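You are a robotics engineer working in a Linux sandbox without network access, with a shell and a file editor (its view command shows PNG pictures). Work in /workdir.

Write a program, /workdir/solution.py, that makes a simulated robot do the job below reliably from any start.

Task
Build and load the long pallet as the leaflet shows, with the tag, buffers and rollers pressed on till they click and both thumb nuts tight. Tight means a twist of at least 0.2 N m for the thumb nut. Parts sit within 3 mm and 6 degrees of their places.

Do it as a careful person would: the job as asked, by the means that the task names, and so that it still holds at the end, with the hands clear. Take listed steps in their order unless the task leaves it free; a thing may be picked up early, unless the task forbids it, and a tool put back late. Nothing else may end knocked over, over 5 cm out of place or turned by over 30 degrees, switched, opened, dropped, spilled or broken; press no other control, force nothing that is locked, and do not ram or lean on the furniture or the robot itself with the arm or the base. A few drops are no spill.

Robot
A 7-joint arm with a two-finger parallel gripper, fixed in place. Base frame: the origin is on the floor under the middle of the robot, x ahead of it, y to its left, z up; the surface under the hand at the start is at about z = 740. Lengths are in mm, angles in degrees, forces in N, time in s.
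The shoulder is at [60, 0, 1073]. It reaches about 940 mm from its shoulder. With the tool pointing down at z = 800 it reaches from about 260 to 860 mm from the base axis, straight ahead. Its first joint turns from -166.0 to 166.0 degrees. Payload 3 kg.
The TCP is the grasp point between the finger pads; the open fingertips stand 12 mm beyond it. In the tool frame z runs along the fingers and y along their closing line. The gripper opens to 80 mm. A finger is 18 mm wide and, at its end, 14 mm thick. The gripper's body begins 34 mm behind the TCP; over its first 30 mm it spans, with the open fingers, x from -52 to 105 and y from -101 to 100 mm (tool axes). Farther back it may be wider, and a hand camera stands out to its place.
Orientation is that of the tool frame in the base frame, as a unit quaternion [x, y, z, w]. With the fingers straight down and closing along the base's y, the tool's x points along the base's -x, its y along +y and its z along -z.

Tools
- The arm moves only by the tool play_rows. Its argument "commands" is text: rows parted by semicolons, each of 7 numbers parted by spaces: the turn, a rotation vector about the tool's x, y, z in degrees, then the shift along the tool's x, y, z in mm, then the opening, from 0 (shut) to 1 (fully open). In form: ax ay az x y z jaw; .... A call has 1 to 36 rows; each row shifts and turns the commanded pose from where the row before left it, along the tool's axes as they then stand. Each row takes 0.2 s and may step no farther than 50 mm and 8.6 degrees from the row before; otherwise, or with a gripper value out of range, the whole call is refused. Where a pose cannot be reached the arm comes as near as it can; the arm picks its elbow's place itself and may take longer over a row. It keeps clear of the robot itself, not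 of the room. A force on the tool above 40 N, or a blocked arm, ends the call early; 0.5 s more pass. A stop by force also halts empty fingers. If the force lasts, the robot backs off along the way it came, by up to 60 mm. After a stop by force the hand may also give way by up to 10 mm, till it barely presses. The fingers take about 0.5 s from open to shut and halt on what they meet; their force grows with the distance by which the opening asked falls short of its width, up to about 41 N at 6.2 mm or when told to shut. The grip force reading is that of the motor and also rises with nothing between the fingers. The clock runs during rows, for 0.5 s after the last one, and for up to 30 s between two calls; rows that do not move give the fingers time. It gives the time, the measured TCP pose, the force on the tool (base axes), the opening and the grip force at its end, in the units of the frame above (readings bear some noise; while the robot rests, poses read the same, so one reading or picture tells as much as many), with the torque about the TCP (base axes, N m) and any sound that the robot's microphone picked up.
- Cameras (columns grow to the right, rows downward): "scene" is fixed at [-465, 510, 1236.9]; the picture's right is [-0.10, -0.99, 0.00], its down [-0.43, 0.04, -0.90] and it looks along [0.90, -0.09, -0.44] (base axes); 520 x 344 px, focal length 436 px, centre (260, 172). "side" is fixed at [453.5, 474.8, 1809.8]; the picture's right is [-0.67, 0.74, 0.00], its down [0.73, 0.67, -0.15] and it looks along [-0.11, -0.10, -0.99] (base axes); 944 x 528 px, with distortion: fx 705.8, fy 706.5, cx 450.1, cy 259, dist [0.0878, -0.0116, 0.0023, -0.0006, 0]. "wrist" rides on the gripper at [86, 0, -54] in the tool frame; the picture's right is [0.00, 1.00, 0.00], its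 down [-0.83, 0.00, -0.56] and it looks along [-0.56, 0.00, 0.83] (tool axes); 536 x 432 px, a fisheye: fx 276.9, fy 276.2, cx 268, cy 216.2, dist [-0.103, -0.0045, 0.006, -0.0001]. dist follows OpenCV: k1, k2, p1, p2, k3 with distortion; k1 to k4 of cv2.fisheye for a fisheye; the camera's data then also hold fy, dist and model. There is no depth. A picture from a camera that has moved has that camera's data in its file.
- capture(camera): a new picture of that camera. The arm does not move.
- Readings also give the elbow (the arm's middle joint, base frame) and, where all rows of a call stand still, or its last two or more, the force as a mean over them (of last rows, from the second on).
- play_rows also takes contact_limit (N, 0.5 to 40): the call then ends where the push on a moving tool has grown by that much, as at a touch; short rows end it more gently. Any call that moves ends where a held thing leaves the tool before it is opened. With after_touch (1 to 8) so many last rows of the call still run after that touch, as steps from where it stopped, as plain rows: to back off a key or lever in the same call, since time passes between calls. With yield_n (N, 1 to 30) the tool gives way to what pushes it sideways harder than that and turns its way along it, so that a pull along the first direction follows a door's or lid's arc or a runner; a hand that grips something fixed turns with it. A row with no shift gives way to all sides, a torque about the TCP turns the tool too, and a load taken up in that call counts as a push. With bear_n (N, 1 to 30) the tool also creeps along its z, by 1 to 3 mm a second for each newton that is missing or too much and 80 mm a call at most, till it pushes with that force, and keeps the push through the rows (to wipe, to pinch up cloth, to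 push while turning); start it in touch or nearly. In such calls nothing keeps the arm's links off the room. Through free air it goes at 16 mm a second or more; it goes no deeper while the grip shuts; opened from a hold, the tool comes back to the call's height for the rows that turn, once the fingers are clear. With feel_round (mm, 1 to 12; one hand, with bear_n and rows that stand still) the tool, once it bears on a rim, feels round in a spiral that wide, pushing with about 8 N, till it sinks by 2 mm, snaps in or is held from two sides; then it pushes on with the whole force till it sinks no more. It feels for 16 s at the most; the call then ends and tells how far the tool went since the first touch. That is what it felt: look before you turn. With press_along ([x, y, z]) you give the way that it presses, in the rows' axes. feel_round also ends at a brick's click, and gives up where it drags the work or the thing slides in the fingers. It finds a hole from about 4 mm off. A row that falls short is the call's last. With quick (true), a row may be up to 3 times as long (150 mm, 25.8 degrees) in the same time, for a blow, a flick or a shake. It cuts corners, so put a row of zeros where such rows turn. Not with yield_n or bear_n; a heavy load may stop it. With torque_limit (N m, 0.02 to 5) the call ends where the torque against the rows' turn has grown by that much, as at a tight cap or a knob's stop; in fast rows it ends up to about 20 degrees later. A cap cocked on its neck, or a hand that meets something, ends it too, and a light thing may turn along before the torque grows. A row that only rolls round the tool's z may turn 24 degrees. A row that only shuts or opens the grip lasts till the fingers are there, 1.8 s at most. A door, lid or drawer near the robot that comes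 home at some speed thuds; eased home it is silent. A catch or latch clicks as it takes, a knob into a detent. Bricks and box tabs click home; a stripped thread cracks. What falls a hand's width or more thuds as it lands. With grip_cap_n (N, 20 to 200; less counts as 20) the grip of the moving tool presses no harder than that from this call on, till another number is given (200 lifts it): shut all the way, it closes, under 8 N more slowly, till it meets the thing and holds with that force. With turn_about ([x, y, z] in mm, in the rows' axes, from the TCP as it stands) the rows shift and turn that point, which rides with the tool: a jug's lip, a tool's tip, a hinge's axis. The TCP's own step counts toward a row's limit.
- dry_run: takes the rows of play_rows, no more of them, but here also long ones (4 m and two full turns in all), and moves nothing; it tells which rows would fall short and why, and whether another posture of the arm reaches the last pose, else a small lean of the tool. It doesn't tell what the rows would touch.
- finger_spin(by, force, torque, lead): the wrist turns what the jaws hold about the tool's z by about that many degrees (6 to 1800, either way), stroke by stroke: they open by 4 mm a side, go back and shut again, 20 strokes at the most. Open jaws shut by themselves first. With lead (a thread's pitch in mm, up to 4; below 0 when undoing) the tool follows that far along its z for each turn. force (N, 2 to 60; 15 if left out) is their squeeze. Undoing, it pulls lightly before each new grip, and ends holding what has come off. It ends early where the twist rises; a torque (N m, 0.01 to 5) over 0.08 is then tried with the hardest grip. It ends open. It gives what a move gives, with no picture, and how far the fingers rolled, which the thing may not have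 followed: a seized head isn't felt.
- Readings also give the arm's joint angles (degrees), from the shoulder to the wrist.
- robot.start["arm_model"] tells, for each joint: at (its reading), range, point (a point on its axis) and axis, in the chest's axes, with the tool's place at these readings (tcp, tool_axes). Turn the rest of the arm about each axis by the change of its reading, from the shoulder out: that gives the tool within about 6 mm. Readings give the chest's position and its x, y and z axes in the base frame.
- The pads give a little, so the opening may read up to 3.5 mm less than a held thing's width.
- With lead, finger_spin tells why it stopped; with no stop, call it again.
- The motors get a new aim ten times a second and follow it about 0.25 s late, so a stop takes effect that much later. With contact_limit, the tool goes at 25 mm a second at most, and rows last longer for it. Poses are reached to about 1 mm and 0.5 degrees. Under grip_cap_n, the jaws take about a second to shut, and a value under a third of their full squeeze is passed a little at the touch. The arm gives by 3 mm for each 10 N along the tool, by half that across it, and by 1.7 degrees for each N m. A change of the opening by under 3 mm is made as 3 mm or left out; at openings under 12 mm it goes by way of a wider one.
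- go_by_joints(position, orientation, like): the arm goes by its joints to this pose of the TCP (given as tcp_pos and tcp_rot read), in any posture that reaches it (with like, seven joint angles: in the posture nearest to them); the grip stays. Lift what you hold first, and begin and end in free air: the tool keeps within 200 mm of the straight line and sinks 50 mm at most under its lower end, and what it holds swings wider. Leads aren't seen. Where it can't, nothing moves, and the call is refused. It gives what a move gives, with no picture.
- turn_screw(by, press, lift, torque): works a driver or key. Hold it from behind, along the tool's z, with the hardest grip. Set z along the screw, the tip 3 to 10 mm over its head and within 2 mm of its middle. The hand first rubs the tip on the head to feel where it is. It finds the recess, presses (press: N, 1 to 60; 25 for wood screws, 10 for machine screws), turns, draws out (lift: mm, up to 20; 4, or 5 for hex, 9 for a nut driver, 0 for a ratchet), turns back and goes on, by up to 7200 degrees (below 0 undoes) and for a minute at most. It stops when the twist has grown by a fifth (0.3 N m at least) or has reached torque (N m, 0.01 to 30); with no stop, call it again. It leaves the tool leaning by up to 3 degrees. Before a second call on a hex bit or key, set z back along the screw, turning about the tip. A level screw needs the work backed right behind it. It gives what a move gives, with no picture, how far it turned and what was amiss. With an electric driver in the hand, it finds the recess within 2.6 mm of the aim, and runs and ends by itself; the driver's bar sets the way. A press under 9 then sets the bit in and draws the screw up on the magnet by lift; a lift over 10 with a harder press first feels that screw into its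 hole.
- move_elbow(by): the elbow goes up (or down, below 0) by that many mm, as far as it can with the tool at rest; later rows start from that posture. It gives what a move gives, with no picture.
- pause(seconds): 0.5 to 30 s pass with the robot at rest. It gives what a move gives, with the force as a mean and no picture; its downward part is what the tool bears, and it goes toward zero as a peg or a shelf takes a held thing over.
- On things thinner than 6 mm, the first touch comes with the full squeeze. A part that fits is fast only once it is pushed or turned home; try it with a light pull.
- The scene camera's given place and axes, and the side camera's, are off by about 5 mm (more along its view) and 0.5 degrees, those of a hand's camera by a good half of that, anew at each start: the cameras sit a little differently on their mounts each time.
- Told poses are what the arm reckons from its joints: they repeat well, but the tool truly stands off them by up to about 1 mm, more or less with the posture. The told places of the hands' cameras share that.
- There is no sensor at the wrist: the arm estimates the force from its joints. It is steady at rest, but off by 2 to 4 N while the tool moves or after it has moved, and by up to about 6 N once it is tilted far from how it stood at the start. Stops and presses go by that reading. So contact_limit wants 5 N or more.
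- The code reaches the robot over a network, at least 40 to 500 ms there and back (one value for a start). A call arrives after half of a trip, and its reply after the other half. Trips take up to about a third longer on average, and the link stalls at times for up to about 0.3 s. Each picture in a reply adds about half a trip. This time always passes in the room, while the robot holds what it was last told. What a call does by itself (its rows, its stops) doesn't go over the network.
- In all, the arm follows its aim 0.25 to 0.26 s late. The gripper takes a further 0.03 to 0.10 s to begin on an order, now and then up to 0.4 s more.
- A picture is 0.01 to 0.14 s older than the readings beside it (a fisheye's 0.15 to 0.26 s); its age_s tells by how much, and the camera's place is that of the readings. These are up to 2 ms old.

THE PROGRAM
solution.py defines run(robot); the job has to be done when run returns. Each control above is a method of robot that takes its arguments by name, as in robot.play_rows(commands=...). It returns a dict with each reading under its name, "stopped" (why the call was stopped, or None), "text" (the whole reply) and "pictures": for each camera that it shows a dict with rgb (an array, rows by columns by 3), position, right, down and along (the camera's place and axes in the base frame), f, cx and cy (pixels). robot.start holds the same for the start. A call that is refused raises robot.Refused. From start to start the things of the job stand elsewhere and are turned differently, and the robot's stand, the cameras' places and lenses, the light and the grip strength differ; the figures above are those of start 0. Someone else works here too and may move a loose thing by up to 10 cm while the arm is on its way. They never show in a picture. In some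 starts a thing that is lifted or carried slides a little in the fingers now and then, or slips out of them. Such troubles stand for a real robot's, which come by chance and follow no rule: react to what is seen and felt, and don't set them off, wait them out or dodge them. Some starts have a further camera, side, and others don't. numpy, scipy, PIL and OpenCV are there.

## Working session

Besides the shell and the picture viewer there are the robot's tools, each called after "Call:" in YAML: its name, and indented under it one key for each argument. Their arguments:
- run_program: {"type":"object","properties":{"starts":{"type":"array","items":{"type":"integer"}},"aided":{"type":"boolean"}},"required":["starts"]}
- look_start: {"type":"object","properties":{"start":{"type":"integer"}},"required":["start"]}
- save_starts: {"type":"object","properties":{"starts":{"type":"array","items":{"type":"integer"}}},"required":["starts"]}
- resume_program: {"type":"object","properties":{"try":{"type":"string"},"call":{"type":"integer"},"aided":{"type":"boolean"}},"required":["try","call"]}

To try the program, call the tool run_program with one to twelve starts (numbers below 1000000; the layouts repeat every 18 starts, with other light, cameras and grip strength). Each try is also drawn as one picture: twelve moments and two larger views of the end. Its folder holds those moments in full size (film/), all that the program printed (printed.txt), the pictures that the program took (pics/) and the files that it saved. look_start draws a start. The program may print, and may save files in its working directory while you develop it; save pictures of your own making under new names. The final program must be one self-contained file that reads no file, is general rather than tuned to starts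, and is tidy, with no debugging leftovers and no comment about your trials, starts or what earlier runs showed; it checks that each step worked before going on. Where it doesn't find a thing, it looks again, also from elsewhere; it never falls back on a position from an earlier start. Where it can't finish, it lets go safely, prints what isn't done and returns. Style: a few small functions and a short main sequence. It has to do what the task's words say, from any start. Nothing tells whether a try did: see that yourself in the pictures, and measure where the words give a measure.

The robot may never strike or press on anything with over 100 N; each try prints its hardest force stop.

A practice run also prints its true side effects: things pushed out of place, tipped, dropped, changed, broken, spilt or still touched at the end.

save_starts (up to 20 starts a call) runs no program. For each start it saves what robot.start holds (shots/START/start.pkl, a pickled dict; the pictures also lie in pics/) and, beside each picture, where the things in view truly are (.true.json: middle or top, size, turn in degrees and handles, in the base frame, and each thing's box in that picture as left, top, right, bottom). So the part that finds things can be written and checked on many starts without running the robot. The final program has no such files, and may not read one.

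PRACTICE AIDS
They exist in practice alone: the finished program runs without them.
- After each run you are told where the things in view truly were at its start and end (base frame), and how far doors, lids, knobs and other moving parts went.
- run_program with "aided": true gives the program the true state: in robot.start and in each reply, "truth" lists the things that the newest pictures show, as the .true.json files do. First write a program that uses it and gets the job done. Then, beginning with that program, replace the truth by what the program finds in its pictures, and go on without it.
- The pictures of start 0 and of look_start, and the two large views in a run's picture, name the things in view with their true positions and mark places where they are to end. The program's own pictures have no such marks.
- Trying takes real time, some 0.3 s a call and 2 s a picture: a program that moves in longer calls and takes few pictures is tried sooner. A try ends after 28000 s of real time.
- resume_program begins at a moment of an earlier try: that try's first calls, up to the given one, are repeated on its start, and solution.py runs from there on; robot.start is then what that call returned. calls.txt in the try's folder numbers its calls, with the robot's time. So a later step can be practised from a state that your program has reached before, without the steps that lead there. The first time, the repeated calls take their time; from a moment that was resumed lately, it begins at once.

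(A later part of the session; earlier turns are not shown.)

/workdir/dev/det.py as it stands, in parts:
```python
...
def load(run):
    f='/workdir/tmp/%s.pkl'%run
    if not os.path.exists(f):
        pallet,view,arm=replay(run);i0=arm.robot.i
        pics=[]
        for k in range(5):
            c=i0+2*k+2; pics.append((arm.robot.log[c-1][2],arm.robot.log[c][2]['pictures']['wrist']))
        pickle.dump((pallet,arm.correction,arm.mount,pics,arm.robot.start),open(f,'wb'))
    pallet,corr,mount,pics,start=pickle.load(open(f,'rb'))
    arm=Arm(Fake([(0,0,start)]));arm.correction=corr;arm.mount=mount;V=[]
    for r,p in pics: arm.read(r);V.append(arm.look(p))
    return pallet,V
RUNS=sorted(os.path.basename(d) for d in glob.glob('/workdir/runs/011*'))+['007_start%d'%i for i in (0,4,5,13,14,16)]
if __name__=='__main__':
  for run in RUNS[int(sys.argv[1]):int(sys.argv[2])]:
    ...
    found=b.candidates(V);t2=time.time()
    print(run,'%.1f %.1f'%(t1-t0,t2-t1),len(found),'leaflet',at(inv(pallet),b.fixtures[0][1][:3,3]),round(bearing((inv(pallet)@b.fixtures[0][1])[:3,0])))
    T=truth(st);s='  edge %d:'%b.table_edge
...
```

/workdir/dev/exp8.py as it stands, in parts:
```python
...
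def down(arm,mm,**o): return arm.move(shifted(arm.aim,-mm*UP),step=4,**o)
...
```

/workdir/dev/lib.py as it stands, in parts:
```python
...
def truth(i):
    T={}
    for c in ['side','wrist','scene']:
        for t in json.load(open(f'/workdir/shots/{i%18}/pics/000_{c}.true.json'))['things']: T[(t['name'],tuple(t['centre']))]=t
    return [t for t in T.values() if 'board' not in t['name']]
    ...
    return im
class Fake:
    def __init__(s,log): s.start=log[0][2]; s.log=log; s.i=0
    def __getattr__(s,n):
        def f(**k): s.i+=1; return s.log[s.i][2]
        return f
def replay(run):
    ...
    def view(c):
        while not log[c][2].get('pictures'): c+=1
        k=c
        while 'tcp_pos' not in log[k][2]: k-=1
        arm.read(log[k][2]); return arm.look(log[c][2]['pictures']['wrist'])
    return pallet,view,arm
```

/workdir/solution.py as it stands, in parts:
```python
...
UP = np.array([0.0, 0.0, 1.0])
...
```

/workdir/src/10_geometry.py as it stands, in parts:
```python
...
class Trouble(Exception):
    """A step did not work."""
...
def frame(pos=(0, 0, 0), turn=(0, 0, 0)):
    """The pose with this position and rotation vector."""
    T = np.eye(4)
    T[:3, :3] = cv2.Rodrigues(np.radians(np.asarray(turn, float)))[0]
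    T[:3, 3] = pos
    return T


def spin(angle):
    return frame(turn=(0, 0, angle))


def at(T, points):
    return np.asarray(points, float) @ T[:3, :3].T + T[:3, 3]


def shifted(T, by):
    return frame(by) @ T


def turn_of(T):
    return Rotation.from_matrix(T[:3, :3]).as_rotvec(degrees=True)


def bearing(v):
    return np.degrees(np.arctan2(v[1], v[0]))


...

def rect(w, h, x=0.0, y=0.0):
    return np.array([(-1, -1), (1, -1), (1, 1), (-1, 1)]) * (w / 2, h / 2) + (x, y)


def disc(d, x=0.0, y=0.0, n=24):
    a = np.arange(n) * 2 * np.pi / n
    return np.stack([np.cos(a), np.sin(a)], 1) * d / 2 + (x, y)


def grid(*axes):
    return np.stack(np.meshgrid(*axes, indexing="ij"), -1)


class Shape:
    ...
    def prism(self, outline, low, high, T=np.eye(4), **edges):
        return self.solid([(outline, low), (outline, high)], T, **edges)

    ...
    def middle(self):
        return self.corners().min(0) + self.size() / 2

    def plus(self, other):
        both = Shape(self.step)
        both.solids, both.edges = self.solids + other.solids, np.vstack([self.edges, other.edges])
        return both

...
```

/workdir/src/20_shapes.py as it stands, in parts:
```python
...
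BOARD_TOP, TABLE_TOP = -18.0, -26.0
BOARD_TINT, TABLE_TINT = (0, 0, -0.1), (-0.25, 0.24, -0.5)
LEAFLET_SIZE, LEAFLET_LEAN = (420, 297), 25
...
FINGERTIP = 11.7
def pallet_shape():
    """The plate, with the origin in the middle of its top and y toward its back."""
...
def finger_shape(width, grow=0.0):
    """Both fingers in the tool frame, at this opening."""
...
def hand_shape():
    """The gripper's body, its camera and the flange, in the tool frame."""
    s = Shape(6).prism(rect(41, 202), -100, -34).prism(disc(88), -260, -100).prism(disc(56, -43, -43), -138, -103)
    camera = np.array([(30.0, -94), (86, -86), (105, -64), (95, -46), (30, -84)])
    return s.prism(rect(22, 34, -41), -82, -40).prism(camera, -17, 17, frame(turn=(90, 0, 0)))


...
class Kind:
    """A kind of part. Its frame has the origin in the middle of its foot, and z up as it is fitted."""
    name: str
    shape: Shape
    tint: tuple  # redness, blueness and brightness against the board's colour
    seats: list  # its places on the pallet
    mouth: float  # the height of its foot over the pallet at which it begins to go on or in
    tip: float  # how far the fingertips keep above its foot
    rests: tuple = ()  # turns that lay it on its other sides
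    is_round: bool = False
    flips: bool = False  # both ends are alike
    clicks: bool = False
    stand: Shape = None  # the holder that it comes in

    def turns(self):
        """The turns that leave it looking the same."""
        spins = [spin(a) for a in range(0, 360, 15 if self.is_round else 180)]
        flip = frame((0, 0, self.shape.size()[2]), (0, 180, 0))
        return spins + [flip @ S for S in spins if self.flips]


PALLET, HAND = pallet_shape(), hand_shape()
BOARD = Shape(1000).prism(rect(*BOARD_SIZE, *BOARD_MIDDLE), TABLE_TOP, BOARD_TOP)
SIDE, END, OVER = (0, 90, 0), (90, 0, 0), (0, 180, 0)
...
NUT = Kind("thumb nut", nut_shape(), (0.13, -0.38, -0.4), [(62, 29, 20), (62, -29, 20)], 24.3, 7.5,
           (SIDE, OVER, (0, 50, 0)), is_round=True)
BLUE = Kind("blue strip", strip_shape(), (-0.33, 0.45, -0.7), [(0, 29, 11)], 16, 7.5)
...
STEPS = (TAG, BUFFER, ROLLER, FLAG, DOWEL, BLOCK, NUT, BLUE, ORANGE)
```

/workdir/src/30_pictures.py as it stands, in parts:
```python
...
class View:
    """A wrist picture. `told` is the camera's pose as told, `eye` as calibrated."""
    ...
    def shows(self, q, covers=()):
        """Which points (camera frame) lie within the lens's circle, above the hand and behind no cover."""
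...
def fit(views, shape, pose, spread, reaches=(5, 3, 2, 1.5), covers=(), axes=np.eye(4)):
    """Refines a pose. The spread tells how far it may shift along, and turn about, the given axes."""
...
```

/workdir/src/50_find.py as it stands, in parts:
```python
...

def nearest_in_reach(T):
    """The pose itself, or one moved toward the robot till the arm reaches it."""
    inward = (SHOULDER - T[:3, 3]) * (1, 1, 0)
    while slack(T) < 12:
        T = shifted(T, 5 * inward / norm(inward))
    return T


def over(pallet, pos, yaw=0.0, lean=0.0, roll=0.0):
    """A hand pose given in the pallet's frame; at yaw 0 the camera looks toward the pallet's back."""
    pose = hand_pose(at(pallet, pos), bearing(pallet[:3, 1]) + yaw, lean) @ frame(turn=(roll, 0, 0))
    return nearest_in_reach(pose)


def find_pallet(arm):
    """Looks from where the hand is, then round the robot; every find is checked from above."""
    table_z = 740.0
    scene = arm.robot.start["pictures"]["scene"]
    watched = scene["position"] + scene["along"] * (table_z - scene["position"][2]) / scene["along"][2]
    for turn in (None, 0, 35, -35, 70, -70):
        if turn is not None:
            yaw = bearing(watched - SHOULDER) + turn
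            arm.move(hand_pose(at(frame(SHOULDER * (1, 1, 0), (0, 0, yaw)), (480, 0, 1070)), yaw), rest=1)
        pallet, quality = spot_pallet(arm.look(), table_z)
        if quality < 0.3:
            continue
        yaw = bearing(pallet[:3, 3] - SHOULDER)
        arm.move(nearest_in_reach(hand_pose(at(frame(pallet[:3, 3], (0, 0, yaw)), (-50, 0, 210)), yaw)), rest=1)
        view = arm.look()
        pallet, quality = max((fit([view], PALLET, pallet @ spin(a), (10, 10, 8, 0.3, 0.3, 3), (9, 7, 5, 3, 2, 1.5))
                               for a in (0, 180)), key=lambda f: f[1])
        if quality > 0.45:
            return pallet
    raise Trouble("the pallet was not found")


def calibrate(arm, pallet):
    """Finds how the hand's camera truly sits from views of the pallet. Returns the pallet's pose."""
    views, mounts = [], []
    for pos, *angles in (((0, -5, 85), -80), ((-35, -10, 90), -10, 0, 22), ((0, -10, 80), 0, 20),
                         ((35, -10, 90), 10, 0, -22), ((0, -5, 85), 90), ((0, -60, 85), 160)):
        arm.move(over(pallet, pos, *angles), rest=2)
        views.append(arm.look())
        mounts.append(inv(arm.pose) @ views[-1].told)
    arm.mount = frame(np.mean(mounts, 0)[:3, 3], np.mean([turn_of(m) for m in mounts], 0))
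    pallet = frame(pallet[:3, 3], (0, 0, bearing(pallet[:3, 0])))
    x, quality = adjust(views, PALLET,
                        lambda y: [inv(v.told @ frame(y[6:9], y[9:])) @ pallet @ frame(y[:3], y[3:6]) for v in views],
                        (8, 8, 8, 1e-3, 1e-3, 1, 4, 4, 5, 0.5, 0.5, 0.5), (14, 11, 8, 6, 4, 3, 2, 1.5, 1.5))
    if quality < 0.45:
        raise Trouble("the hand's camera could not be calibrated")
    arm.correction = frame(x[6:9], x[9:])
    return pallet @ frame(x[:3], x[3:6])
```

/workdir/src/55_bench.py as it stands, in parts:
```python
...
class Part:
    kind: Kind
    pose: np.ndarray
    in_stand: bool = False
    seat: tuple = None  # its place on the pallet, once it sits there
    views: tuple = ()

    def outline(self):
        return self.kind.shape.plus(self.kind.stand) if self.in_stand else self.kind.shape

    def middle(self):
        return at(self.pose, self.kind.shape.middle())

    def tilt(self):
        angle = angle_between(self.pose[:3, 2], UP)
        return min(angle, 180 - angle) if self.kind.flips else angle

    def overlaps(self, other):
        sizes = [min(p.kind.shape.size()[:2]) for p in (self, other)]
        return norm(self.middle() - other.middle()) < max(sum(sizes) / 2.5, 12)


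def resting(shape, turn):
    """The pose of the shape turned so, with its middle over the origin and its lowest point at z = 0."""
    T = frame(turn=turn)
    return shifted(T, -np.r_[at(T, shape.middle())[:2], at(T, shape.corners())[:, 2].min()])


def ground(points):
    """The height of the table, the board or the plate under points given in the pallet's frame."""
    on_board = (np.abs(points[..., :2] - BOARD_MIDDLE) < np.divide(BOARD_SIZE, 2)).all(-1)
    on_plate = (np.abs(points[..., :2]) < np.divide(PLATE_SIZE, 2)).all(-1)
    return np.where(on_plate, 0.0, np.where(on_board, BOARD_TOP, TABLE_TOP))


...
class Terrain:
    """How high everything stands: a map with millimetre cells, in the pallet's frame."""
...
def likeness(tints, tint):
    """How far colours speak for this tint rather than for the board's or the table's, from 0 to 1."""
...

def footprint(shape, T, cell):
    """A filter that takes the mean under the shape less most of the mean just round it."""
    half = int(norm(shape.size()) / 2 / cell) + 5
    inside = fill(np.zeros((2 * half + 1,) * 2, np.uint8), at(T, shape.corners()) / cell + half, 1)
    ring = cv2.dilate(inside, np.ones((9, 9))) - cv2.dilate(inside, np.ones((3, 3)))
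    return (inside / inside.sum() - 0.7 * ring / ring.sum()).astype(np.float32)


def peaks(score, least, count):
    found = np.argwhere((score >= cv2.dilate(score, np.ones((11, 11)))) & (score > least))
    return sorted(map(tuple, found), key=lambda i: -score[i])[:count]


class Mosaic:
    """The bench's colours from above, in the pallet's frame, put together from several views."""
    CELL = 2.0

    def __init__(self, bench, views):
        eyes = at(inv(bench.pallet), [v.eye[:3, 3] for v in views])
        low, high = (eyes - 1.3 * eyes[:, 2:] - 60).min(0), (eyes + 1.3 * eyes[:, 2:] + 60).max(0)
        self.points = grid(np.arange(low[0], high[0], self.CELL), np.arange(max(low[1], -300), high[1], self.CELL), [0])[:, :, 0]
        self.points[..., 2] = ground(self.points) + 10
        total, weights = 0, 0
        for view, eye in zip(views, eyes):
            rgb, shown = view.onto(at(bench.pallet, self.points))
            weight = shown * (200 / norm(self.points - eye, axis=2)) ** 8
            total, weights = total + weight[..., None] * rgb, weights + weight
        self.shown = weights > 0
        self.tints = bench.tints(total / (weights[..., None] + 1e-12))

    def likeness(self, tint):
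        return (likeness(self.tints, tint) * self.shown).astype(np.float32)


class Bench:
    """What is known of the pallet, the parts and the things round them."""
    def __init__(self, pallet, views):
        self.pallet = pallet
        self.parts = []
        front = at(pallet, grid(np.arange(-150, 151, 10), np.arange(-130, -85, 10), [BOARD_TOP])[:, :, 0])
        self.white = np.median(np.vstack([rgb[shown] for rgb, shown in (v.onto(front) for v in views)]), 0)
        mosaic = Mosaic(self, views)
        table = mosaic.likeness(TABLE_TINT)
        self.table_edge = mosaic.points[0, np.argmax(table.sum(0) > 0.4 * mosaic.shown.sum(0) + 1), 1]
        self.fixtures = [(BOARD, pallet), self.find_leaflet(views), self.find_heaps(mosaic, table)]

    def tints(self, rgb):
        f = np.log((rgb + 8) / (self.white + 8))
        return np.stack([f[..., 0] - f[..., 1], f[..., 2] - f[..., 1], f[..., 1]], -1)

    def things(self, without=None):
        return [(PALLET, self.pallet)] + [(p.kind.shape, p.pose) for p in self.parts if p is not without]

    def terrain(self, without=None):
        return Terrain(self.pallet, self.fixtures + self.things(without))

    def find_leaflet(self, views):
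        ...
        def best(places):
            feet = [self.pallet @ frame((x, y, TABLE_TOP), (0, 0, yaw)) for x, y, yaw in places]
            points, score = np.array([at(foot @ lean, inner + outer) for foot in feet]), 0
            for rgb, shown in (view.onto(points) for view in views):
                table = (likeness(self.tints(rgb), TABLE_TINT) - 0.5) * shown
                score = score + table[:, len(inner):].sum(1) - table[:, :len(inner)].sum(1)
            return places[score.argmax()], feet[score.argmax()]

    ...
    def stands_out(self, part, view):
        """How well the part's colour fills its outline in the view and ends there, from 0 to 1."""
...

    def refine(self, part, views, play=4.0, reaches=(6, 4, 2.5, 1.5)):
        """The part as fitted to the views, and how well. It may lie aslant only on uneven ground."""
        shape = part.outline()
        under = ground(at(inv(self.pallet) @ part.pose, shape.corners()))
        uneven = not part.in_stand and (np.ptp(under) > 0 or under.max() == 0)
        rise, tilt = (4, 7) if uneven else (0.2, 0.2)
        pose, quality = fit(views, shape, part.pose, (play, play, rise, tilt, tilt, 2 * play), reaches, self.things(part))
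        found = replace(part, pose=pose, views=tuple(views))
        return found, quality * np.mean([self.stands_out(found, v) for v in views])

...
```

```bash
cd /workdir && python3 - <<'E'
import re
def sub(f,a,b,n=1):
    s=open(f).read(); assert a in s,(f,a); open(f,'w').write(s.replace(a,b,n))
# geometry
sub('src/10_geometry.py','''    def plus(self, other):''','''    def skin(self, step):
        """Points all over the surface."""
        points = [self.edges[:, :3], self.corners()]
        for normals, offsets, corners in self.solids:
            box = grid(*(np.linspace(a, b, int((b - a) / step) + 2) for a, b in zip(corners.min(0), corners.max(0))))
            depth = (offsets - box @ normals.T).min(-1)
            points.append(box[(-0.01 < depth) & (depth < step / 2)])
        points = np.vstack(points)
        return points[np.unique(np.rint(points / (step / 2)), axis=0, return_index=True)[1]]

    def plus(self, other):''')
sub('src/10_geometry.py','''    return np.degrees(np.arctan2(v[1], v[0]))''','''    return np.degrees(np.arctan2(v[..., 1], v[..., 0]))''')
sub('src/20_shapes.py','''    return s.prism(rect(22, 34, -41), -82, -40).prism(camera, -17, 17, frame(turn=(90, 0, 0)))''',
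'''    s.prism(rect(22, 34, -41), -82, -40).prism(camera, -17, 17, frame(turn=(90, 0, 0)))
    return s.prism(disc(125), -270, -160)''')
sub('src/20_shapes.py','''    stand: Shape = None  # the holder that it comes in
''','''    stand: Shape = None  # the holder that it comes in
    waist: float = 0.0  # the height from which on it has its full width
''')
sub('src/20_shapes.py','''(SIDE, OVER, (0, 50, 0)), is_round=True)''','''(SIDE, OVER, (0, 50, 0)), is_round=True, waist=6)''')
sub('src/20_shapes.py','''PALLET, HAND = pallet_shape(), hand_shape()''','''PALLET, HAND = pallet_shape(), hand_shape().skin(14)''')
sub('src/20_shapes.py',"(-0.25, 0.24, -0.5)","(-0.24, 0.23, -0.4)")
# bench
sub('src/55_bench.py','''def footprint(''','''def is_table(tints):
    return norm(tints[..., :2] - TABLE_TINT[:2], axis=-1) < 0.08


def footprint(''')
sub('src/55_bench.py','''        table = mosaic.likeness(TABLE_TINT)
''','''        table = (is_table(mosaic.tints) & mosaic.shown).astype(np.float32)
''')
sub('src/55_bench.py','''(likeness(self.tints(rgb), TABLE_TINT) - 0.5) * shown''','''(is_table(self.tints(rgb)) - 0.5) * shown''')
E
cat > src/40_arm.py <<'E'


# ---------------------------------------------------------------- the arm

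SHOULDER = np.array([60.0, 0.0, 1073.0])
DOWN = frame(turn=(0, 180, 0))  # fingers down, the hand's camera looking toward +x
YAW_MIDDLE, YAW_PLAY = 45, 155  # the last joint's range, as the hand's yaw against the arm's bearing


def hand_pose(pos, yaw, lean=0.0):
    """Fingers down, the camera looking toward `yaw` and the fingertips leaning that way."""
    return frame(pos, (0, 0, yaw)) @ DOWN @ frame(turn=(0, -lean, 0))


def wrist_from_shoulder(T):
    return T[..., :3, 3] - 207 * T[..., :3, 2] - SHOULDER


def slack(T):
    """How much farther the arm could stretch at these tool poses."""
    way = wrist_from_shoulder(T)
    along = (way * T[..., :3, 2]).sum(-1)
    return 719 - np.hypot(along, np.sqrt((way * way).sum(-1) - along ** 2) - 88)


def wound(T):
    """How far these tool poses turn the last joint from the middle of its range."""
    M = T @ DOWN
    yaw = np.degrees(np.arctan2(M[..., 1, 0] - M[..., 0, 1], M[..., 0, 0] + M[..., 1, 1]))
    return (yaw - bearing(T[..., :3, 3] - SHOULDER) - YAW_MIDDLE + 180) % 360 - 180


def lean_of(T):
    return np.degrees(np.arccos(np.clip(-T[..., 2, 2], -1, 1)))


def nearest_in_reach(T, spare=12.0):
    """The pose itself, or one moved toward the robot till the arm reaches it."""
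    inward = (SHOULDER - T[:3, 3]) * (1, 1, 0)
    while slack(T) < spare:
        T = shifted(T, 2 * inward / norm(inward))
    return T


def between(A, B, step=45.0):
    """Poses from A to B, each one row from the last, that keep the last joint within its range."""
    yaw_a, yaw_b = (wound(T) + YAW_MIDDLE + bearing(T[:3, 3] - SHOULDER) for T in (A, B))
    lean_a, lean_b = turn_of(spin(-yaw_a) @ A @ DOWN), turn_of(spin(-yaw_b) @ B @ DOWN)
    turn = abs(yaw_b - yaw_a) + norm(lean_b - lean_a)
    count = max(1, int(np.ceil(max(norm(B[:3, 3] - A[:3, 3]) / step, turn / 8.2))))
    return [frame(A[:3, 3] + f * (B - A)[:3, 3], (0, 0, yaw_a + f * (yaw_b - yaw_a)))
            @ frame(turn=lean_a + f * (lean_b - lean_a)) @ DOWN for f in np.arange(1, count + 1) / count]


class Arm:
    """Keeps the commanded pose (`aim`) and turns poses into rows."""

    def __init__(self, robot):
        self.robot = robot
        self.clicks = 0
        self.read(robot.start)
        self.aim = self.pose
        self.opening = min(self.width, 80.0)
        self.correction = np.eye(4)
        self.mount = inv(self.pose) @ View(robot.start["pictures"]["wrist"]).told

    def read(self, reply):
        self.pose = frame(reply["tcp_pos"], Rotation.from_quat(reply["tcp_rot"]).as_rotvec(degrees=True))
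        self.width = reply["gripper_width"]
        self.clicks += any(sound in str(reply.get("heard")) for sound in ("snap", "click"))
        return reply.get("stopped")

    def rows(self, poses):
        steps = [inv(A) @ B for A, B in zip([self.aim, *poses], poses)]
        return "; ".join(" ".join(f"{v:.4f}" for v in (*turn_of(S), *S[:3, 3], self.opening / 80)) for S in steps)

    def play(self, poses, **options):
        """Runs through the poses. Returns why the arm was stopped, or None."""
        for first in range(0, len(poses), 36):
            batch = poses[first:first + 36]
            stop = self.read(self.robot.play_rows(commands=self.rows(batch), **options))
            self.aim = self.pose if stop or "feel_round" in options else batch[-1]
            if stop and "left the tool" in stop:
                raise Trouble("the part slipped out of the fingers")
            if stop:
                return stop
        return None

    def move(self, *targets, step=45.0):
        """Goes through free air from target to target, with a short rest at each."""
        poses = [self.aim]
        for T in targets:
            poses += [nearest_in_reach(P, 2) for P in between(poses[-1], T, step)] + [T]
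        stop = self.play(poses[1:])
        if stop or norm((self.aim - self.pose)[:3, 3]) > 5:
            self.aim = self.pose
            raise Trouble(f"the arm did not get through ({stop or 'it fell short'})")

    def push(self, by, force, step=2.5):
        """Shifts the hand till it meets that force. Tells whether it did."""
        return self.play(between(self.aim, shifted(self.aim, by), step), contact_limit=force) is not None

    def grip(self, opening):
        self.opening = float(np.clip(opening, 0, 80))
        self.play([self.aim] * 2)

    def reaches(self, *targets):
        """Asks the robot whether it can go through these poses."""
        poses = [self.aim]
        for T in targets:
            poses += between(poses[-1], T)[::-4][::-1]
        return "would fall short" not in self.robot.dry_run(commands=self.rows(poses[1:]))

    def look(self):
        view = View(self.robot.capture(camera="wrist")["pictures"]["wrist"], self.correction)
        view.tool = view.told @ inv(self.mount)
        view.covers = [(finger_shape(self.width, 1.5), view.tool)]
        return view
E
python3 - <<'E'
def sub(f,a,b,n=1):
    s=open(f).read(); assert a in s,(f,a); open(f,'w').write(s.replace(a,b,n))
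f='/workdir/src/50_find.py'
s=open(f).read()
i=s.index('def nearest_in_reach');j=s.index('def over(')
s=s[:i]+s[j:]
s=s.replace(', rest=1)',')').replace('arm.move(over(pallet, pos, *angles), rest=2)','arm.move(*[over(pallet, pos, *angles)] * 2)')
open(f,'w').write(s)
sub('/workdir/dev/lib.py',"return arm.look(log[c][2]['pictures']['wrist'])","return look_at(arm,log[c][2]['pictures']['wrist'])")
sub('/workdir/dev/lib.py',"class Fake:","""def look_at(arm,p):
    r=arm.robot; arm.robot=type('R',(),{'capture':lambda s,**k:{'pictures':{'wrist':p}}})()
    v=arm.look(); arm.robot=r; return v
class Fake:""")
sub('/workdir/dev/det.py',"arm.look(p)","look_at(arm,p)")
sub('/workdir/dev/det.py',"fixtures[0]","fixtures[1]",5)
E
python3 dev/det.py 0 10
```

```text
011_start19 1.4 4.0 113 leaflet [ 62. 157. -26.] 6
  edge -226: | tag 0.68 X0.41(285,82) | buf 0.97 0.88 X0.29(-301,-155) | rol 0.76 0.73 0.61 0.36(6mm)(tilt 16/0) X0.54(-37,-162) | fla 0.77 X0.34(241,-62) | dow 0.77 0.76 | nes 0.71 0.70 X0.39(-623,-81) | thu 0.94 0.93 X0.35(303,-56) | blu 0.69 | ora 0.71(6mm)(tilt 4/10)
011_start20 1.3 3.8 112 leaflet [ 66. 139. -26.] -2
  edge -226: | tag 0.61 X0.45(296,93) | buf 1.01 0.94 X0.34(-174,-75) | rol 0.74 0.72 0.72 0.62 X0.55(44,-162) | fla 0.71 X0.30(-320,-5) | dow 0.70 0.69 X0.35(310,-125) | nes 0.67 0.67 X0.38(-624,-83) | thu 0.97 0.96 X0.31(303,-56) | blu 0.63(3mm)(tilt 2/8) | ora 0.83
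011_start21 1.2 4.0 113 leaflet [ 30. 155. -26.] -8
  edge -226: | tag 0.70 X0.46(329,79) | buf 0.96 0.95 X0.42(173,108) | rol 0.78 0.75 0.73 0.68 X0.56(44,-162) | fla 0.71 X0.35(240,-57) | dow 0.74 0.65 X0.43(299,-124) | nes 0.69 0.68 X0.40(-626,-89) | thu 1.02 0.93 X0.35(307,-55) | blu 0.67 | ora 0.81
011_start22 1.4 4.3 113 leaflet [-100.  135.  -26.] 4
  edge -226: | tag 0.67 X0.49(343,51) | buf 0.91 0.85 X0.30(-275,-78) | rol 0.70 0.68 0.64 0.62 X0.48(-38,-162) | fla 0.65 X0.26(-185,70) | dow 0.65 MISSING X0.68(239,-59) | nes 0.64 0.64 X0.39(-625,-85) | thu 0.94 0.59 X0.34(305,-54) | blu 0.58 | ora 0.79
011_start23 1.5 4.1 111 leaflet [  6. 135. -26.] 2
  edge -226: | tag 0.70 X0.31(392,-96) | buf 0.97 0.88 X0.40(240,-134) | rol 0.73 0.72 0.70 0.69 X0.48(-4,-163) | fla 0.64 X0.38(738,-129) | dow 0.58 0.57 X0.36(299,-124) | nes 0.58 0.45 | thu 0.96 0.88 X0.38(305,-50) | blu 0.71 | ora 0.76
011_start24 1.3 4.1 113 leaflet [  2. 151. -26.] 2
  edge -226: | tag 0.69 X0.45(294,-179) | buf 0.93 0.91 X0.35(-94,-165) | rol 0.79 0.75 0.67 0.63 X0.49(-37,-162) | fla 0.64 X0.33(241,-59) | dow 0.67 0.63 X0.38(299,-125) | nes 0.65 0.64 X0.40(-624,-87) | thu 0.92 0.71 X0.38(304,-54) | blu 0.81 | ora 0.89(tilt 5/0)
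011_start27 1.3 4.0 111 leaflet [-36. 145. -26.] -3
  edge -226: | tag 0.69 X0.40(286,51) | buf 1.05 0.97 X0.40(37,-161) | rol 0.83 0.72 0.70 0.65 X0.44(-41,-159) | fla 0.77 X0.62(109,64) | dow 0.72 0.69 X0.42(299,-125) | nes 0.57 0.56 X0.27(-211,-19) | thu 0.98 0.95 X0.36(307,-55) | blu 0.45(5mm) X0.29(-619,-1) | ora 0.78
011_start28 1.3 4.1 110 leaflet [-26. 133. -26.] 3
  edge -226: | tag 0.69 X0.42(281,68) | buf 0.95 0.87 X0.40(-358,-136) | rol 0.83 0.68 0.64 0.63 X0.52(-37,-162) | fla 0.64 X0.31(-321,-4) | dow 0.64 0.61 X0.34(309,-125) | nes 0.63 0.60 X0.41(-624,-85) | thu 0.96 0.91 X0.39(304,-54) | blu 0.77 | ora 0.85
011_start31 1.4 4.0 111 leaflet [-18. 143. -26.] 0
  edge -226: | tag 0.66 X0.39(306,-182) | buf 1.05 1.03 X0.34(147,-107) | rol 0.68 0.64 0.57 0.55 X0.44(40,-162) | fla 0.61 X0.28(-299,11) | dow 0.68 0.62 X0.41(300,-123) | nes 0.67 0.44 X0.37(-626,-85) | thu 0.75 0.63 X0.36(303,-56) | blu 0.43(5mm)(tilt 4/10) | ora 0.88
011_start32 1.4 4.0 111 leaflet [-16. 135. -26.] 0
  edge -226: | tag 0.65 X0.39(316,99) | buf 0.90 0.86 X0.26(-265,-178) | rol 0.75 0.73 0.71 0.67 X0.53(-18,-162) | fla 0.73 X0.33(242,-59) | dow 0.63 0.60 X0.43(299,-124) | nes 0.68 0.66 X0.39(-625,-78) | thu 0.87 0.59(tilt 54/0) X0.32(304,-52) | blu 0.75 | ora 0.88
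```

```bash
cd /workdir && python3 - <<'E'
f='/workdir/src/55_bench.py'
s=open(f).read()
i=s.index('    def refine(')
s=s[:i]+'''    def uneven(self, part):
        """Whether the part may lie aslant where it is."""
        under = ground(at(inv(self.pallet) @ part.pose, part.kind.shape.corners()))
        return not part.in_stand and (np.ptp(under) > 0 or under.max() == 0)

    def refine(self, part, views, reaches=(7, 5, 3, 2, 1.5)):
        """How well the part fits the views, and the part as fitted."""
        rise, tilt = (4, 7) if self.uneven(part) else (0.05, 0.05)
        pose, quality = fit(views, part.outline(), part.pose, (6, 6, rise, tilt, tilt, 12), reaches, self.things())
        found = replace(part, pose=pose, views=tuple(views))
        return quality * np.mean([self.stands_out(found, v) for v in views]), found

    def polish(self, part, views, tries=6):
        """Refines the part from several starting poses."""
        best = self.refine(part, views)
        for jolt in np.random.default_rng(0).normal(size=(tries, 6)) * (4, 4, 2, 5, 5, 3):
            part = best[1]
            jolt[2:5] *= self.uneven(part)
            pose = frame(part.middle() + jolt[:3], jolt[3:]) @ frame(-part.middle()) @ part.pose
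            best = max(best, self.refine(replace(part, pose=pose), views), key=first)
        return best

    def lying(self, kind, spot, yaw, turn):
        """Parts of that kind that rest on the side given by the turn, at a spot in the pallet's frame."""
        foot = self.pallet @ frame((*spot[:2], ground(spot)), (0, 0, yaw))
        one_sided = not kind.flips and 0 < norm(turn) < 180
        return [Part(kind, foot @ spin(back) @ resting(kind.shape, turn)) for back in (0, 180)[:1 + one_sided]]

    def guesses(self, kind, mosaic, free):
        """Parts of this kind, lying in any way, where the colours speak for one."""
        like = mosaic.likeness(kind.tint)
        for turn in ((0, 0, 0), *kind.rests):
            in_stand = kind.stand is not None and not any(turn)
            shape = kind.stand if in_stand else kind.shape
            yaws = [0] if kind.is_round and turn[1] % 180 == 0 else range(0, 180, 10)
            filters = [footprint(shape, spin(yaw) @ resting(kind.shape, turn), mosaic.CELL) for yaw in yaws]
            scores = np.array([cv2.filter2D(like, -1, f) for f in filters])
            for i, j in peaks(scores.max(0) * free, 0.25, len(kind.seats) + 4):
                for part in self.lying(kind, mosaic.points[i, j], yaws[scores[:, i, j].argmax()], turn):
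                    yield replace(part, in_stand=in_stand)

    def lacks(self, kind):
        return sum(p.kind is kind for p in self.parts) < len(kind.seats)

    def candidates(self, views):
        """What may be one of the parts that are lacking, the likeliest first."""
        mosaic, terrain, found = Mosaic(self, views), self.terrain(), []
        tops = terrain.under(terrain.near, mosaic.points[..., :2] - terrain.CORNER)
        free = (tops < ground(mosaic.points) + 8) & (mosaic.points[..., 1] > self.table_edge + 5)
        for kind in filter(self.lacks, STEPS):
            for guess in self.guesses(kind, mosaic, free):
                nearest = showing(views, guess)
                if nearest:
                    quality, part = self.refine(guess, nearest)
                    quality, part = self.polish(part, nearest, 4) if 0.25 < quality < 0.55 else (quality, part)
                    found.append((quality * (1.2 if part.tilt() < 25 else 1), part))
        return sorted(found, key=first, reverse=True)

    def take_stock(self, views):
        """Forgets the loose parts that aren't where they were, and finds those that are lacking."""
        for part in [p for p in self.parts if p.seat is None and showing(views, p)]:
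            self.parts.remove(part)
            quality, found = self.refine(part, showing(views, part))
            if quality > 0.7 * part.quality:
                self.parts.append(found)
        for quality, part in self.candidates(views):
            taken = self.parts + [p for p in self.mistaken if p.kind is part.kind]
            if quality > 0.33 and self.lacks(part.kind) and not any(part.overlaps(p) for p in taken):
                part.quality, part = self.polish(part, part.views)
                self.parts.append(part)

    def examine(self, part, view):
        """The part as a close view shows it, or None if it isn't there."""
        quality, found = self.polish(part, [view])
        if quality < 0.6 and not part.in_stand:
            spot = at(inv(self.pallet), found.middle())
            others = [p for turn in ((0, 0, 0), *part.kind.rests) for yaw in range(0, 180, 30 if any(turn) else 180)
                      for p in self.lying(part.kind, spot, yaw, turn) if part.kind.rests]
            quality, found = max([(1.15 * quality, found)] + [self.refine(p, [view]) for p in others], key=first)
        if self.uneven(found) and norm(found.middle() - part.middle()) < 8:
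            found = self.refine(found, [view, *part.views], (3, 2, 1.5))[1]
        return found if quality > 0.3 else None
'''
s=s.replace('''    views: tuple = ()
''','''    views: tuple = ()
    quality: float = 0.5  # how well it fitted the views in which it was found
''')
s=s.replace('''class Mosaic:''','''def showing(views, part):
    """The two nearest views that show the part."""
    shown = [v for v in views if v.shows(at(inv(v.eye), [part.middle()]))[0]]
    return sorted(shown, key=lambda v: norm(v.eye[:3, 3] - part.middle()))[:2]


class Mosaic:''')
s=s.replace('''        self.parts = []
''','''        self.parts, self.mistaken = [], []
''')
s=s.replace('''    def things(self, without=None):
        return [(PALLET, self.pallet)] + [(p.kind.shape, p.pose) for p in self.parts if p is not without]

    def terrain(self, without=None):
        return Terrain(self.pallet, self.fixtures + self.things(without))
''','''    def things(self):
        return [(PALLET, self.pallet)] + [(p.outline(), p.pose) for p in self.parts]

    def terrain(self, without=None):
        parts = [(p.outline(), p.pose) for p in self.parts if p is not without]
        return Terrain(self.pallet, [(PALLET, self.pallet), *self.fixtures, *parts])
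''')
s=s.replace("part.quality, part = self.polish(part, part.views)\n                self.parts.append(part)","quality, part = self.polish(part, part.views)\n                self.parts.append(replace(part, quality=quality))")
open(f,'w').write(s)
f='/workdir/src/10_geometry.py'
s=open(f).read()
s=s.replace('''def rect(''','''def first(pair):
    return pair[0]


def rect(''',1)
open(f,'w').write(s)
f='/workdir/src/40_arm.py'
s=open(f).read()
s=s.replace('for first in range(0, len(poses), 36):\n            batch = poses[first:first + 36]','for start in range(0, len(poses), 36):\n            batch = poses[start:start + 36]')
open(f,'w').write(s)
E
cat > dev/det2.py <<'E'
import sys; sys.path.insert(0,'/workdir/dev')
from det import *
def bench_of(run):
    f='/workdir/tmp/%s_parts.pkl'%run
    pallet,V=load(run);b=Bench(pallet,V)
    if os.path.exists(f):
        b.parts=[Part(STEPS[k],P,s) for k,P,s in pickle.load(open(f,'rb'))]
    else:
        b.take_stock(V)
        pickle.dump([(STEPS.index(p.kind),p.pose,p.in_stand) for p in b.parts],open(f,'wb'))
    return b,V
if __name__=='__main__':
  for run in RUNS[int(sys.argv[1]):int(sys.argv[2])]:
    f='/workdir/tmp/%s_parts.pkl'%run
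    if os.path.exists(f): os.remove(f)
    t0=time.time();b,V=bench_of(run);T=truth(int(run.split('start')[1]));s='%s %.0fs n=%d'%(run[4:],time.time()-t0,len(b.parts))
    for p in b.parts:
        d,t=min(((norm(p.middle()-t['centre']),t) for t in T if p.kind.name.split()[-1] in t['name']),key=lambda x:x[0])
        tt=t['tilt']
        if d>2.5 or abs(p.tilt()-tt)>4 or p.quality<.4: s+=' | %s q%.2f d%.0f tilt %d/%d (%d,%d)'%(p.kind.name,p.quality,d,p.tilt(),tt,*at(inv(b.pallet),p.middle())[:2])
    print(s)
E
(python3 dev/det2.py 0 8 > /tmp/o1 & python3 dev/det2.py 8 16 > /tmp/o2; wait; cat /tmp/o1 /tmp/o2)
```

```text
start19 17s n=16 | roller q0.42 d44 tilt 3/0 (-25,-163)
start20 17s n=16
start21 16s n=16
start22 21s n=16 | dowel q0.57 d56 tilt 0/0 (239,-59) | blue strip q0.55 d3 tilt 13/11 (-150,-171)
start23 20s n=16 | nest block q0.38 d1 tilt 1/0 (-249,88)
start24 20s n=16 | orange strip q0.75 d2 tilt 5/0 (-129,-159) | thumb nut q0.61 d2 tilt 15/7 (295,-178)
start27 15s n=16
start28 15s n=16 | orange strip q0.72 d3 tilt 1/0 (-339,-117)
start31 18s n=16 | blue strip q0.47 d4 tilt 6/10 (-78,-189)
start32 16s n=16 | thumb nut q0.82 d3 tilt 2/0 (314,97)
start0 16s n=16 | orange strip q0.74 d1 tilt 7/0 (-123,-157) | thumb nut q0.63 d5 tilt 49/90 (274,114)
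start4 18s n=15 | dowel q0.56 d54 tilt 0/0 (239,-55)
start5 15s n=16 | nest block q0.36 d403 tilt 0/0 (-626,-61) | blue strip q0.43 d5 tilt 24/11 (-324,-176)
start13 14s n=16
start14 21s n=16 | blue strip q0.54 d1 tilt 11/0 (-176,-154)
start16 15s n=16 | thumb nut q0.64 d3 tilt 6/7 (286,-181)
```

```bash
cd /workdir && sed -i 's/        free = (tops < ground(mosaic.points) + 8) & (mosaic.points\[..., 1\] > self.table_edge + 5)/        x, y = mosaic.points[..., 0], mosaic.points[..., 1]\n        free = (tops < ground(mosaic.points) + 8) \& (y > self.table_edge + 5) \& (np.abs(x) < 580)/' src/55_bench.py && cat > src/60_plan.py <<'E'


# ---------------------------------------------------------------- planning how to take and set a part

PLAYS = ((14, 0.0), (8, 1.0), (4.5, 3.0))  # how much wider than the part the fingers come down, and its cost
RELEASE = 5.0  # how far they open to let go


@dataclass(eq=False)
class Hold:
    """A way to hold a part."""
    part: Part
    held: np.ndarray  # the part's pose in the tool's frame
    width: float
    cost: float
    opening: float = 80.0

    def tool(self, pose=None):
        """The tool's pose that has the part at this pose, or where it lies."""
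        return (self.part.pose if pose is None else pose) @ inv(self.held)


@lru_cache
def finger_skin(opening):
    return finger_shape(opening).skin(5)


def pose_costs(terrain, poses, opening, own_terrain=None):
    """How awkward each tool pose is; infinite where the arm doesn't reach it or the hand would touch something."""
    spare, turn = slack(poses), YAW_PLAY - np.abs(wound(poses))
    cost = np.maximum(25 - spare, 0) / 8 + np.maximum(40 - turn, 0) / 20 + (lean_of(poses) / 20) ** 2
    cost[(spare < 7) | (turn < 5) | (norm(wrist_from_shoulder(poses)[:, :2], axis=1) < 260)] = np.inf
    around, fingers = own_terrain or terrain, finger_skin(round(opening))
    for where, heights, points, least, easy, weight in ((around, around.near, fingers, 0.5, 0.5, 0),
                                                        (terrain, terrain.wide, HAND, 3, 15, 0.2),
                                                        (around, around.wide, fingers, -99, 0, 0.15)):
        able = np.isfinite(cost)
        room = where.room(heights, poses[able], points)
        cost[able] += np.where(room < least, np.inf, weight * np.clip(easy - room, 0, 12))
    return cost


def levelled(part):
    """The part's pose, turned within its symmetry so that z is not downward and a round part's y is level."""
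    kind, pose = part.kind, part.pose
    if kind.flips and pose[2, 2] < 0:
        pose = pose @ kind.turns()[len(kind.turns()) // 2]
    return pose @ spin(bearing(pose[2, :2])) if kind.is_round else pose


def tcp_for(kind, turn, offset, floors):
    """Where the TCP goes in the part's frame: to its middle, but with the fingertips over the floors."""
    tcp = np.array([offset, 0, (kind.waist + kind.shape.size()[2]) / 2])
    tips = at(turn, [(x, 0, FINGERTIP) for x in (-9, 9)])
    for _ in range(2):
        for up, height in floors:
            tcp += up * max(0, height - ((tcp + tips) @ up).min())
    return tcp


def holds(part, for_seat):
    """All ways to hold the part, to fit it or else just to set it down elsewhere."""
    kind, base = part.kind, levelled(part)
    size = kind.shape.size()
    span = int(size[0] / 2 - 12 if not for_seat else size[0] / 8) // 8 * 8 if size[0] > 60 else 0
    core = np.arange(kind.waist + 0.5, size[2])
    for azimuth in range(0, 360, 15 if kind.is_round else 90):
        pose, half = base @ spin(azimuth), size[::-1][1:] / 2 if azimuth % 180 and not kind.is_round else size[:2] / 2
        up = pose[2, :3] * (1, 0, 1)
        if half[1] > 25 or norm(up) < 0.92:
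            continue
        up /= norm(up)
        upright = bearing(up[::-2])
        lowest = (at(spin(-azimuth * (not kind.is_round)), kind.shape.corners()) @ up).min()
        for pitch, offset in grid(np.arange(-60, 61, 5) + 5 * round(upright / 5), np.arange(-span, span + 1, 8)).reshape(-1, 2):
            goal = (UP, kind.tip if for_seat else 2.5) if abs(upright) < 135 else (np.sign(pitch) * np.eye(3)[0], 2.5 - half[0])
            grasp = frame(turn=(0, pitch, 0)) @ DOWN
            grasp[:3, 3] = tcp_for(kind, grasp, offset, [(up, lowest + 2.5), goal])
            x, _, z = at(inv(grasp), np.outer(core, UP) + (offset, 0, 0)).T
            bite = np.sum((np.abs(x) < 8.5) & (-7 < z) & (z < 10.5))
            if bite >= 5 and (not for_seat or abs(pitch) <= kind.lean):
                cost = max(10 - bite, 0) / 2 + abs(offset) / 12 + kind.narrow * (half[1] < half[0])
                yield Hold(part, inv(pose @ grasp) @ part.pose, 2 * half[1], cost)


def pickable(bench, ways):
    """Those of the holds on one part that the hand can take, the easiest first."""
    if not ways:
        return []
    terrain, around = bench.terrain(), bench.terrain(without=ways[0].part)
    found = []
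    for width in {hold.width for hold in ways}:
        alike = [hold for hold in ways if hold.width == width]
        poses = np.array([hold.tool() for hold in alike])
        costs = np.array([pose_costs(terrain, poses, width + play, around) + extra for play, extra in PLAYS])
        found += [replace(hold, cost=hold.cost + c.min(), opening=width + PLAYS[c.argmin()][0])
                  for hold, c in zip(alike, costs.T) if np.isfinite(c.min())]
    return sorted(found, key=lambda hold: hold.cost)


def seat_poses(bench, hold, seat):
    """The tool poses that have the held part on that seat, and their costs."""
    poses = np.array([hold.tool(bench.pallet @ frame(seat) @ turn) for turn in hold.part.kind.turns()])
    lean = lean_of(poses)
    return poses, np.where(lean < hold.part.kind.lean + 12, (lean / 12) ** 2, np.inf)


def spare_poses(bench, hold, terrain):
    """Tool poses that set the held part down on a free spot: upright, or on its side if it is upside down."""
    kind, leans = hold.part.kind, np.arange(-50, 51, 5)
    tilts = np.array([replace(hold.part, pose=hand_pose((0, 0, 0), 0, lean) @ hold.held).tilt() for lean in leans])
    off = np.abs(tilts - 90 * (tilts.min() > 60))
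    costs = np.where(off < 28, off / 4, np.inf) + (leans / 20) ** 2
    spots = grid(np.arange(-320, 321, 20), np.arange(-150, 61, 15), [BOARD_TOP]).reshape(-1, 3)
    poses, extra = [], []
    for k in np.argsort(costs)[:3]:
        for yaw in range(0, 360, 30):
            tool = hand_pose((0, 0, 0), yaw, leans[k])
            corners = at(tool @ hold.held, kind.shape.corners())
            base = np.r_[corners.mean(0)[:2], corners[:, 2].min()]
            outline = cv2.convexHull((corners - base)[:, :2].astype(np.float32))[:, 0]
            for spot in terrain.free_spots(spots, outline, bench.pallet @ frame(), hold.part)[:4]:
                poses.append(bench.pallet @ shifted(tool, spot - base))
                extra.append(costs[k] + norm(at(bench.pallet, spot) - hold.part.middle()) / 100)
    return np.reshape(poses, (-1, 4, 4)), np.array(extra)
E
```

```text
(no output)
```

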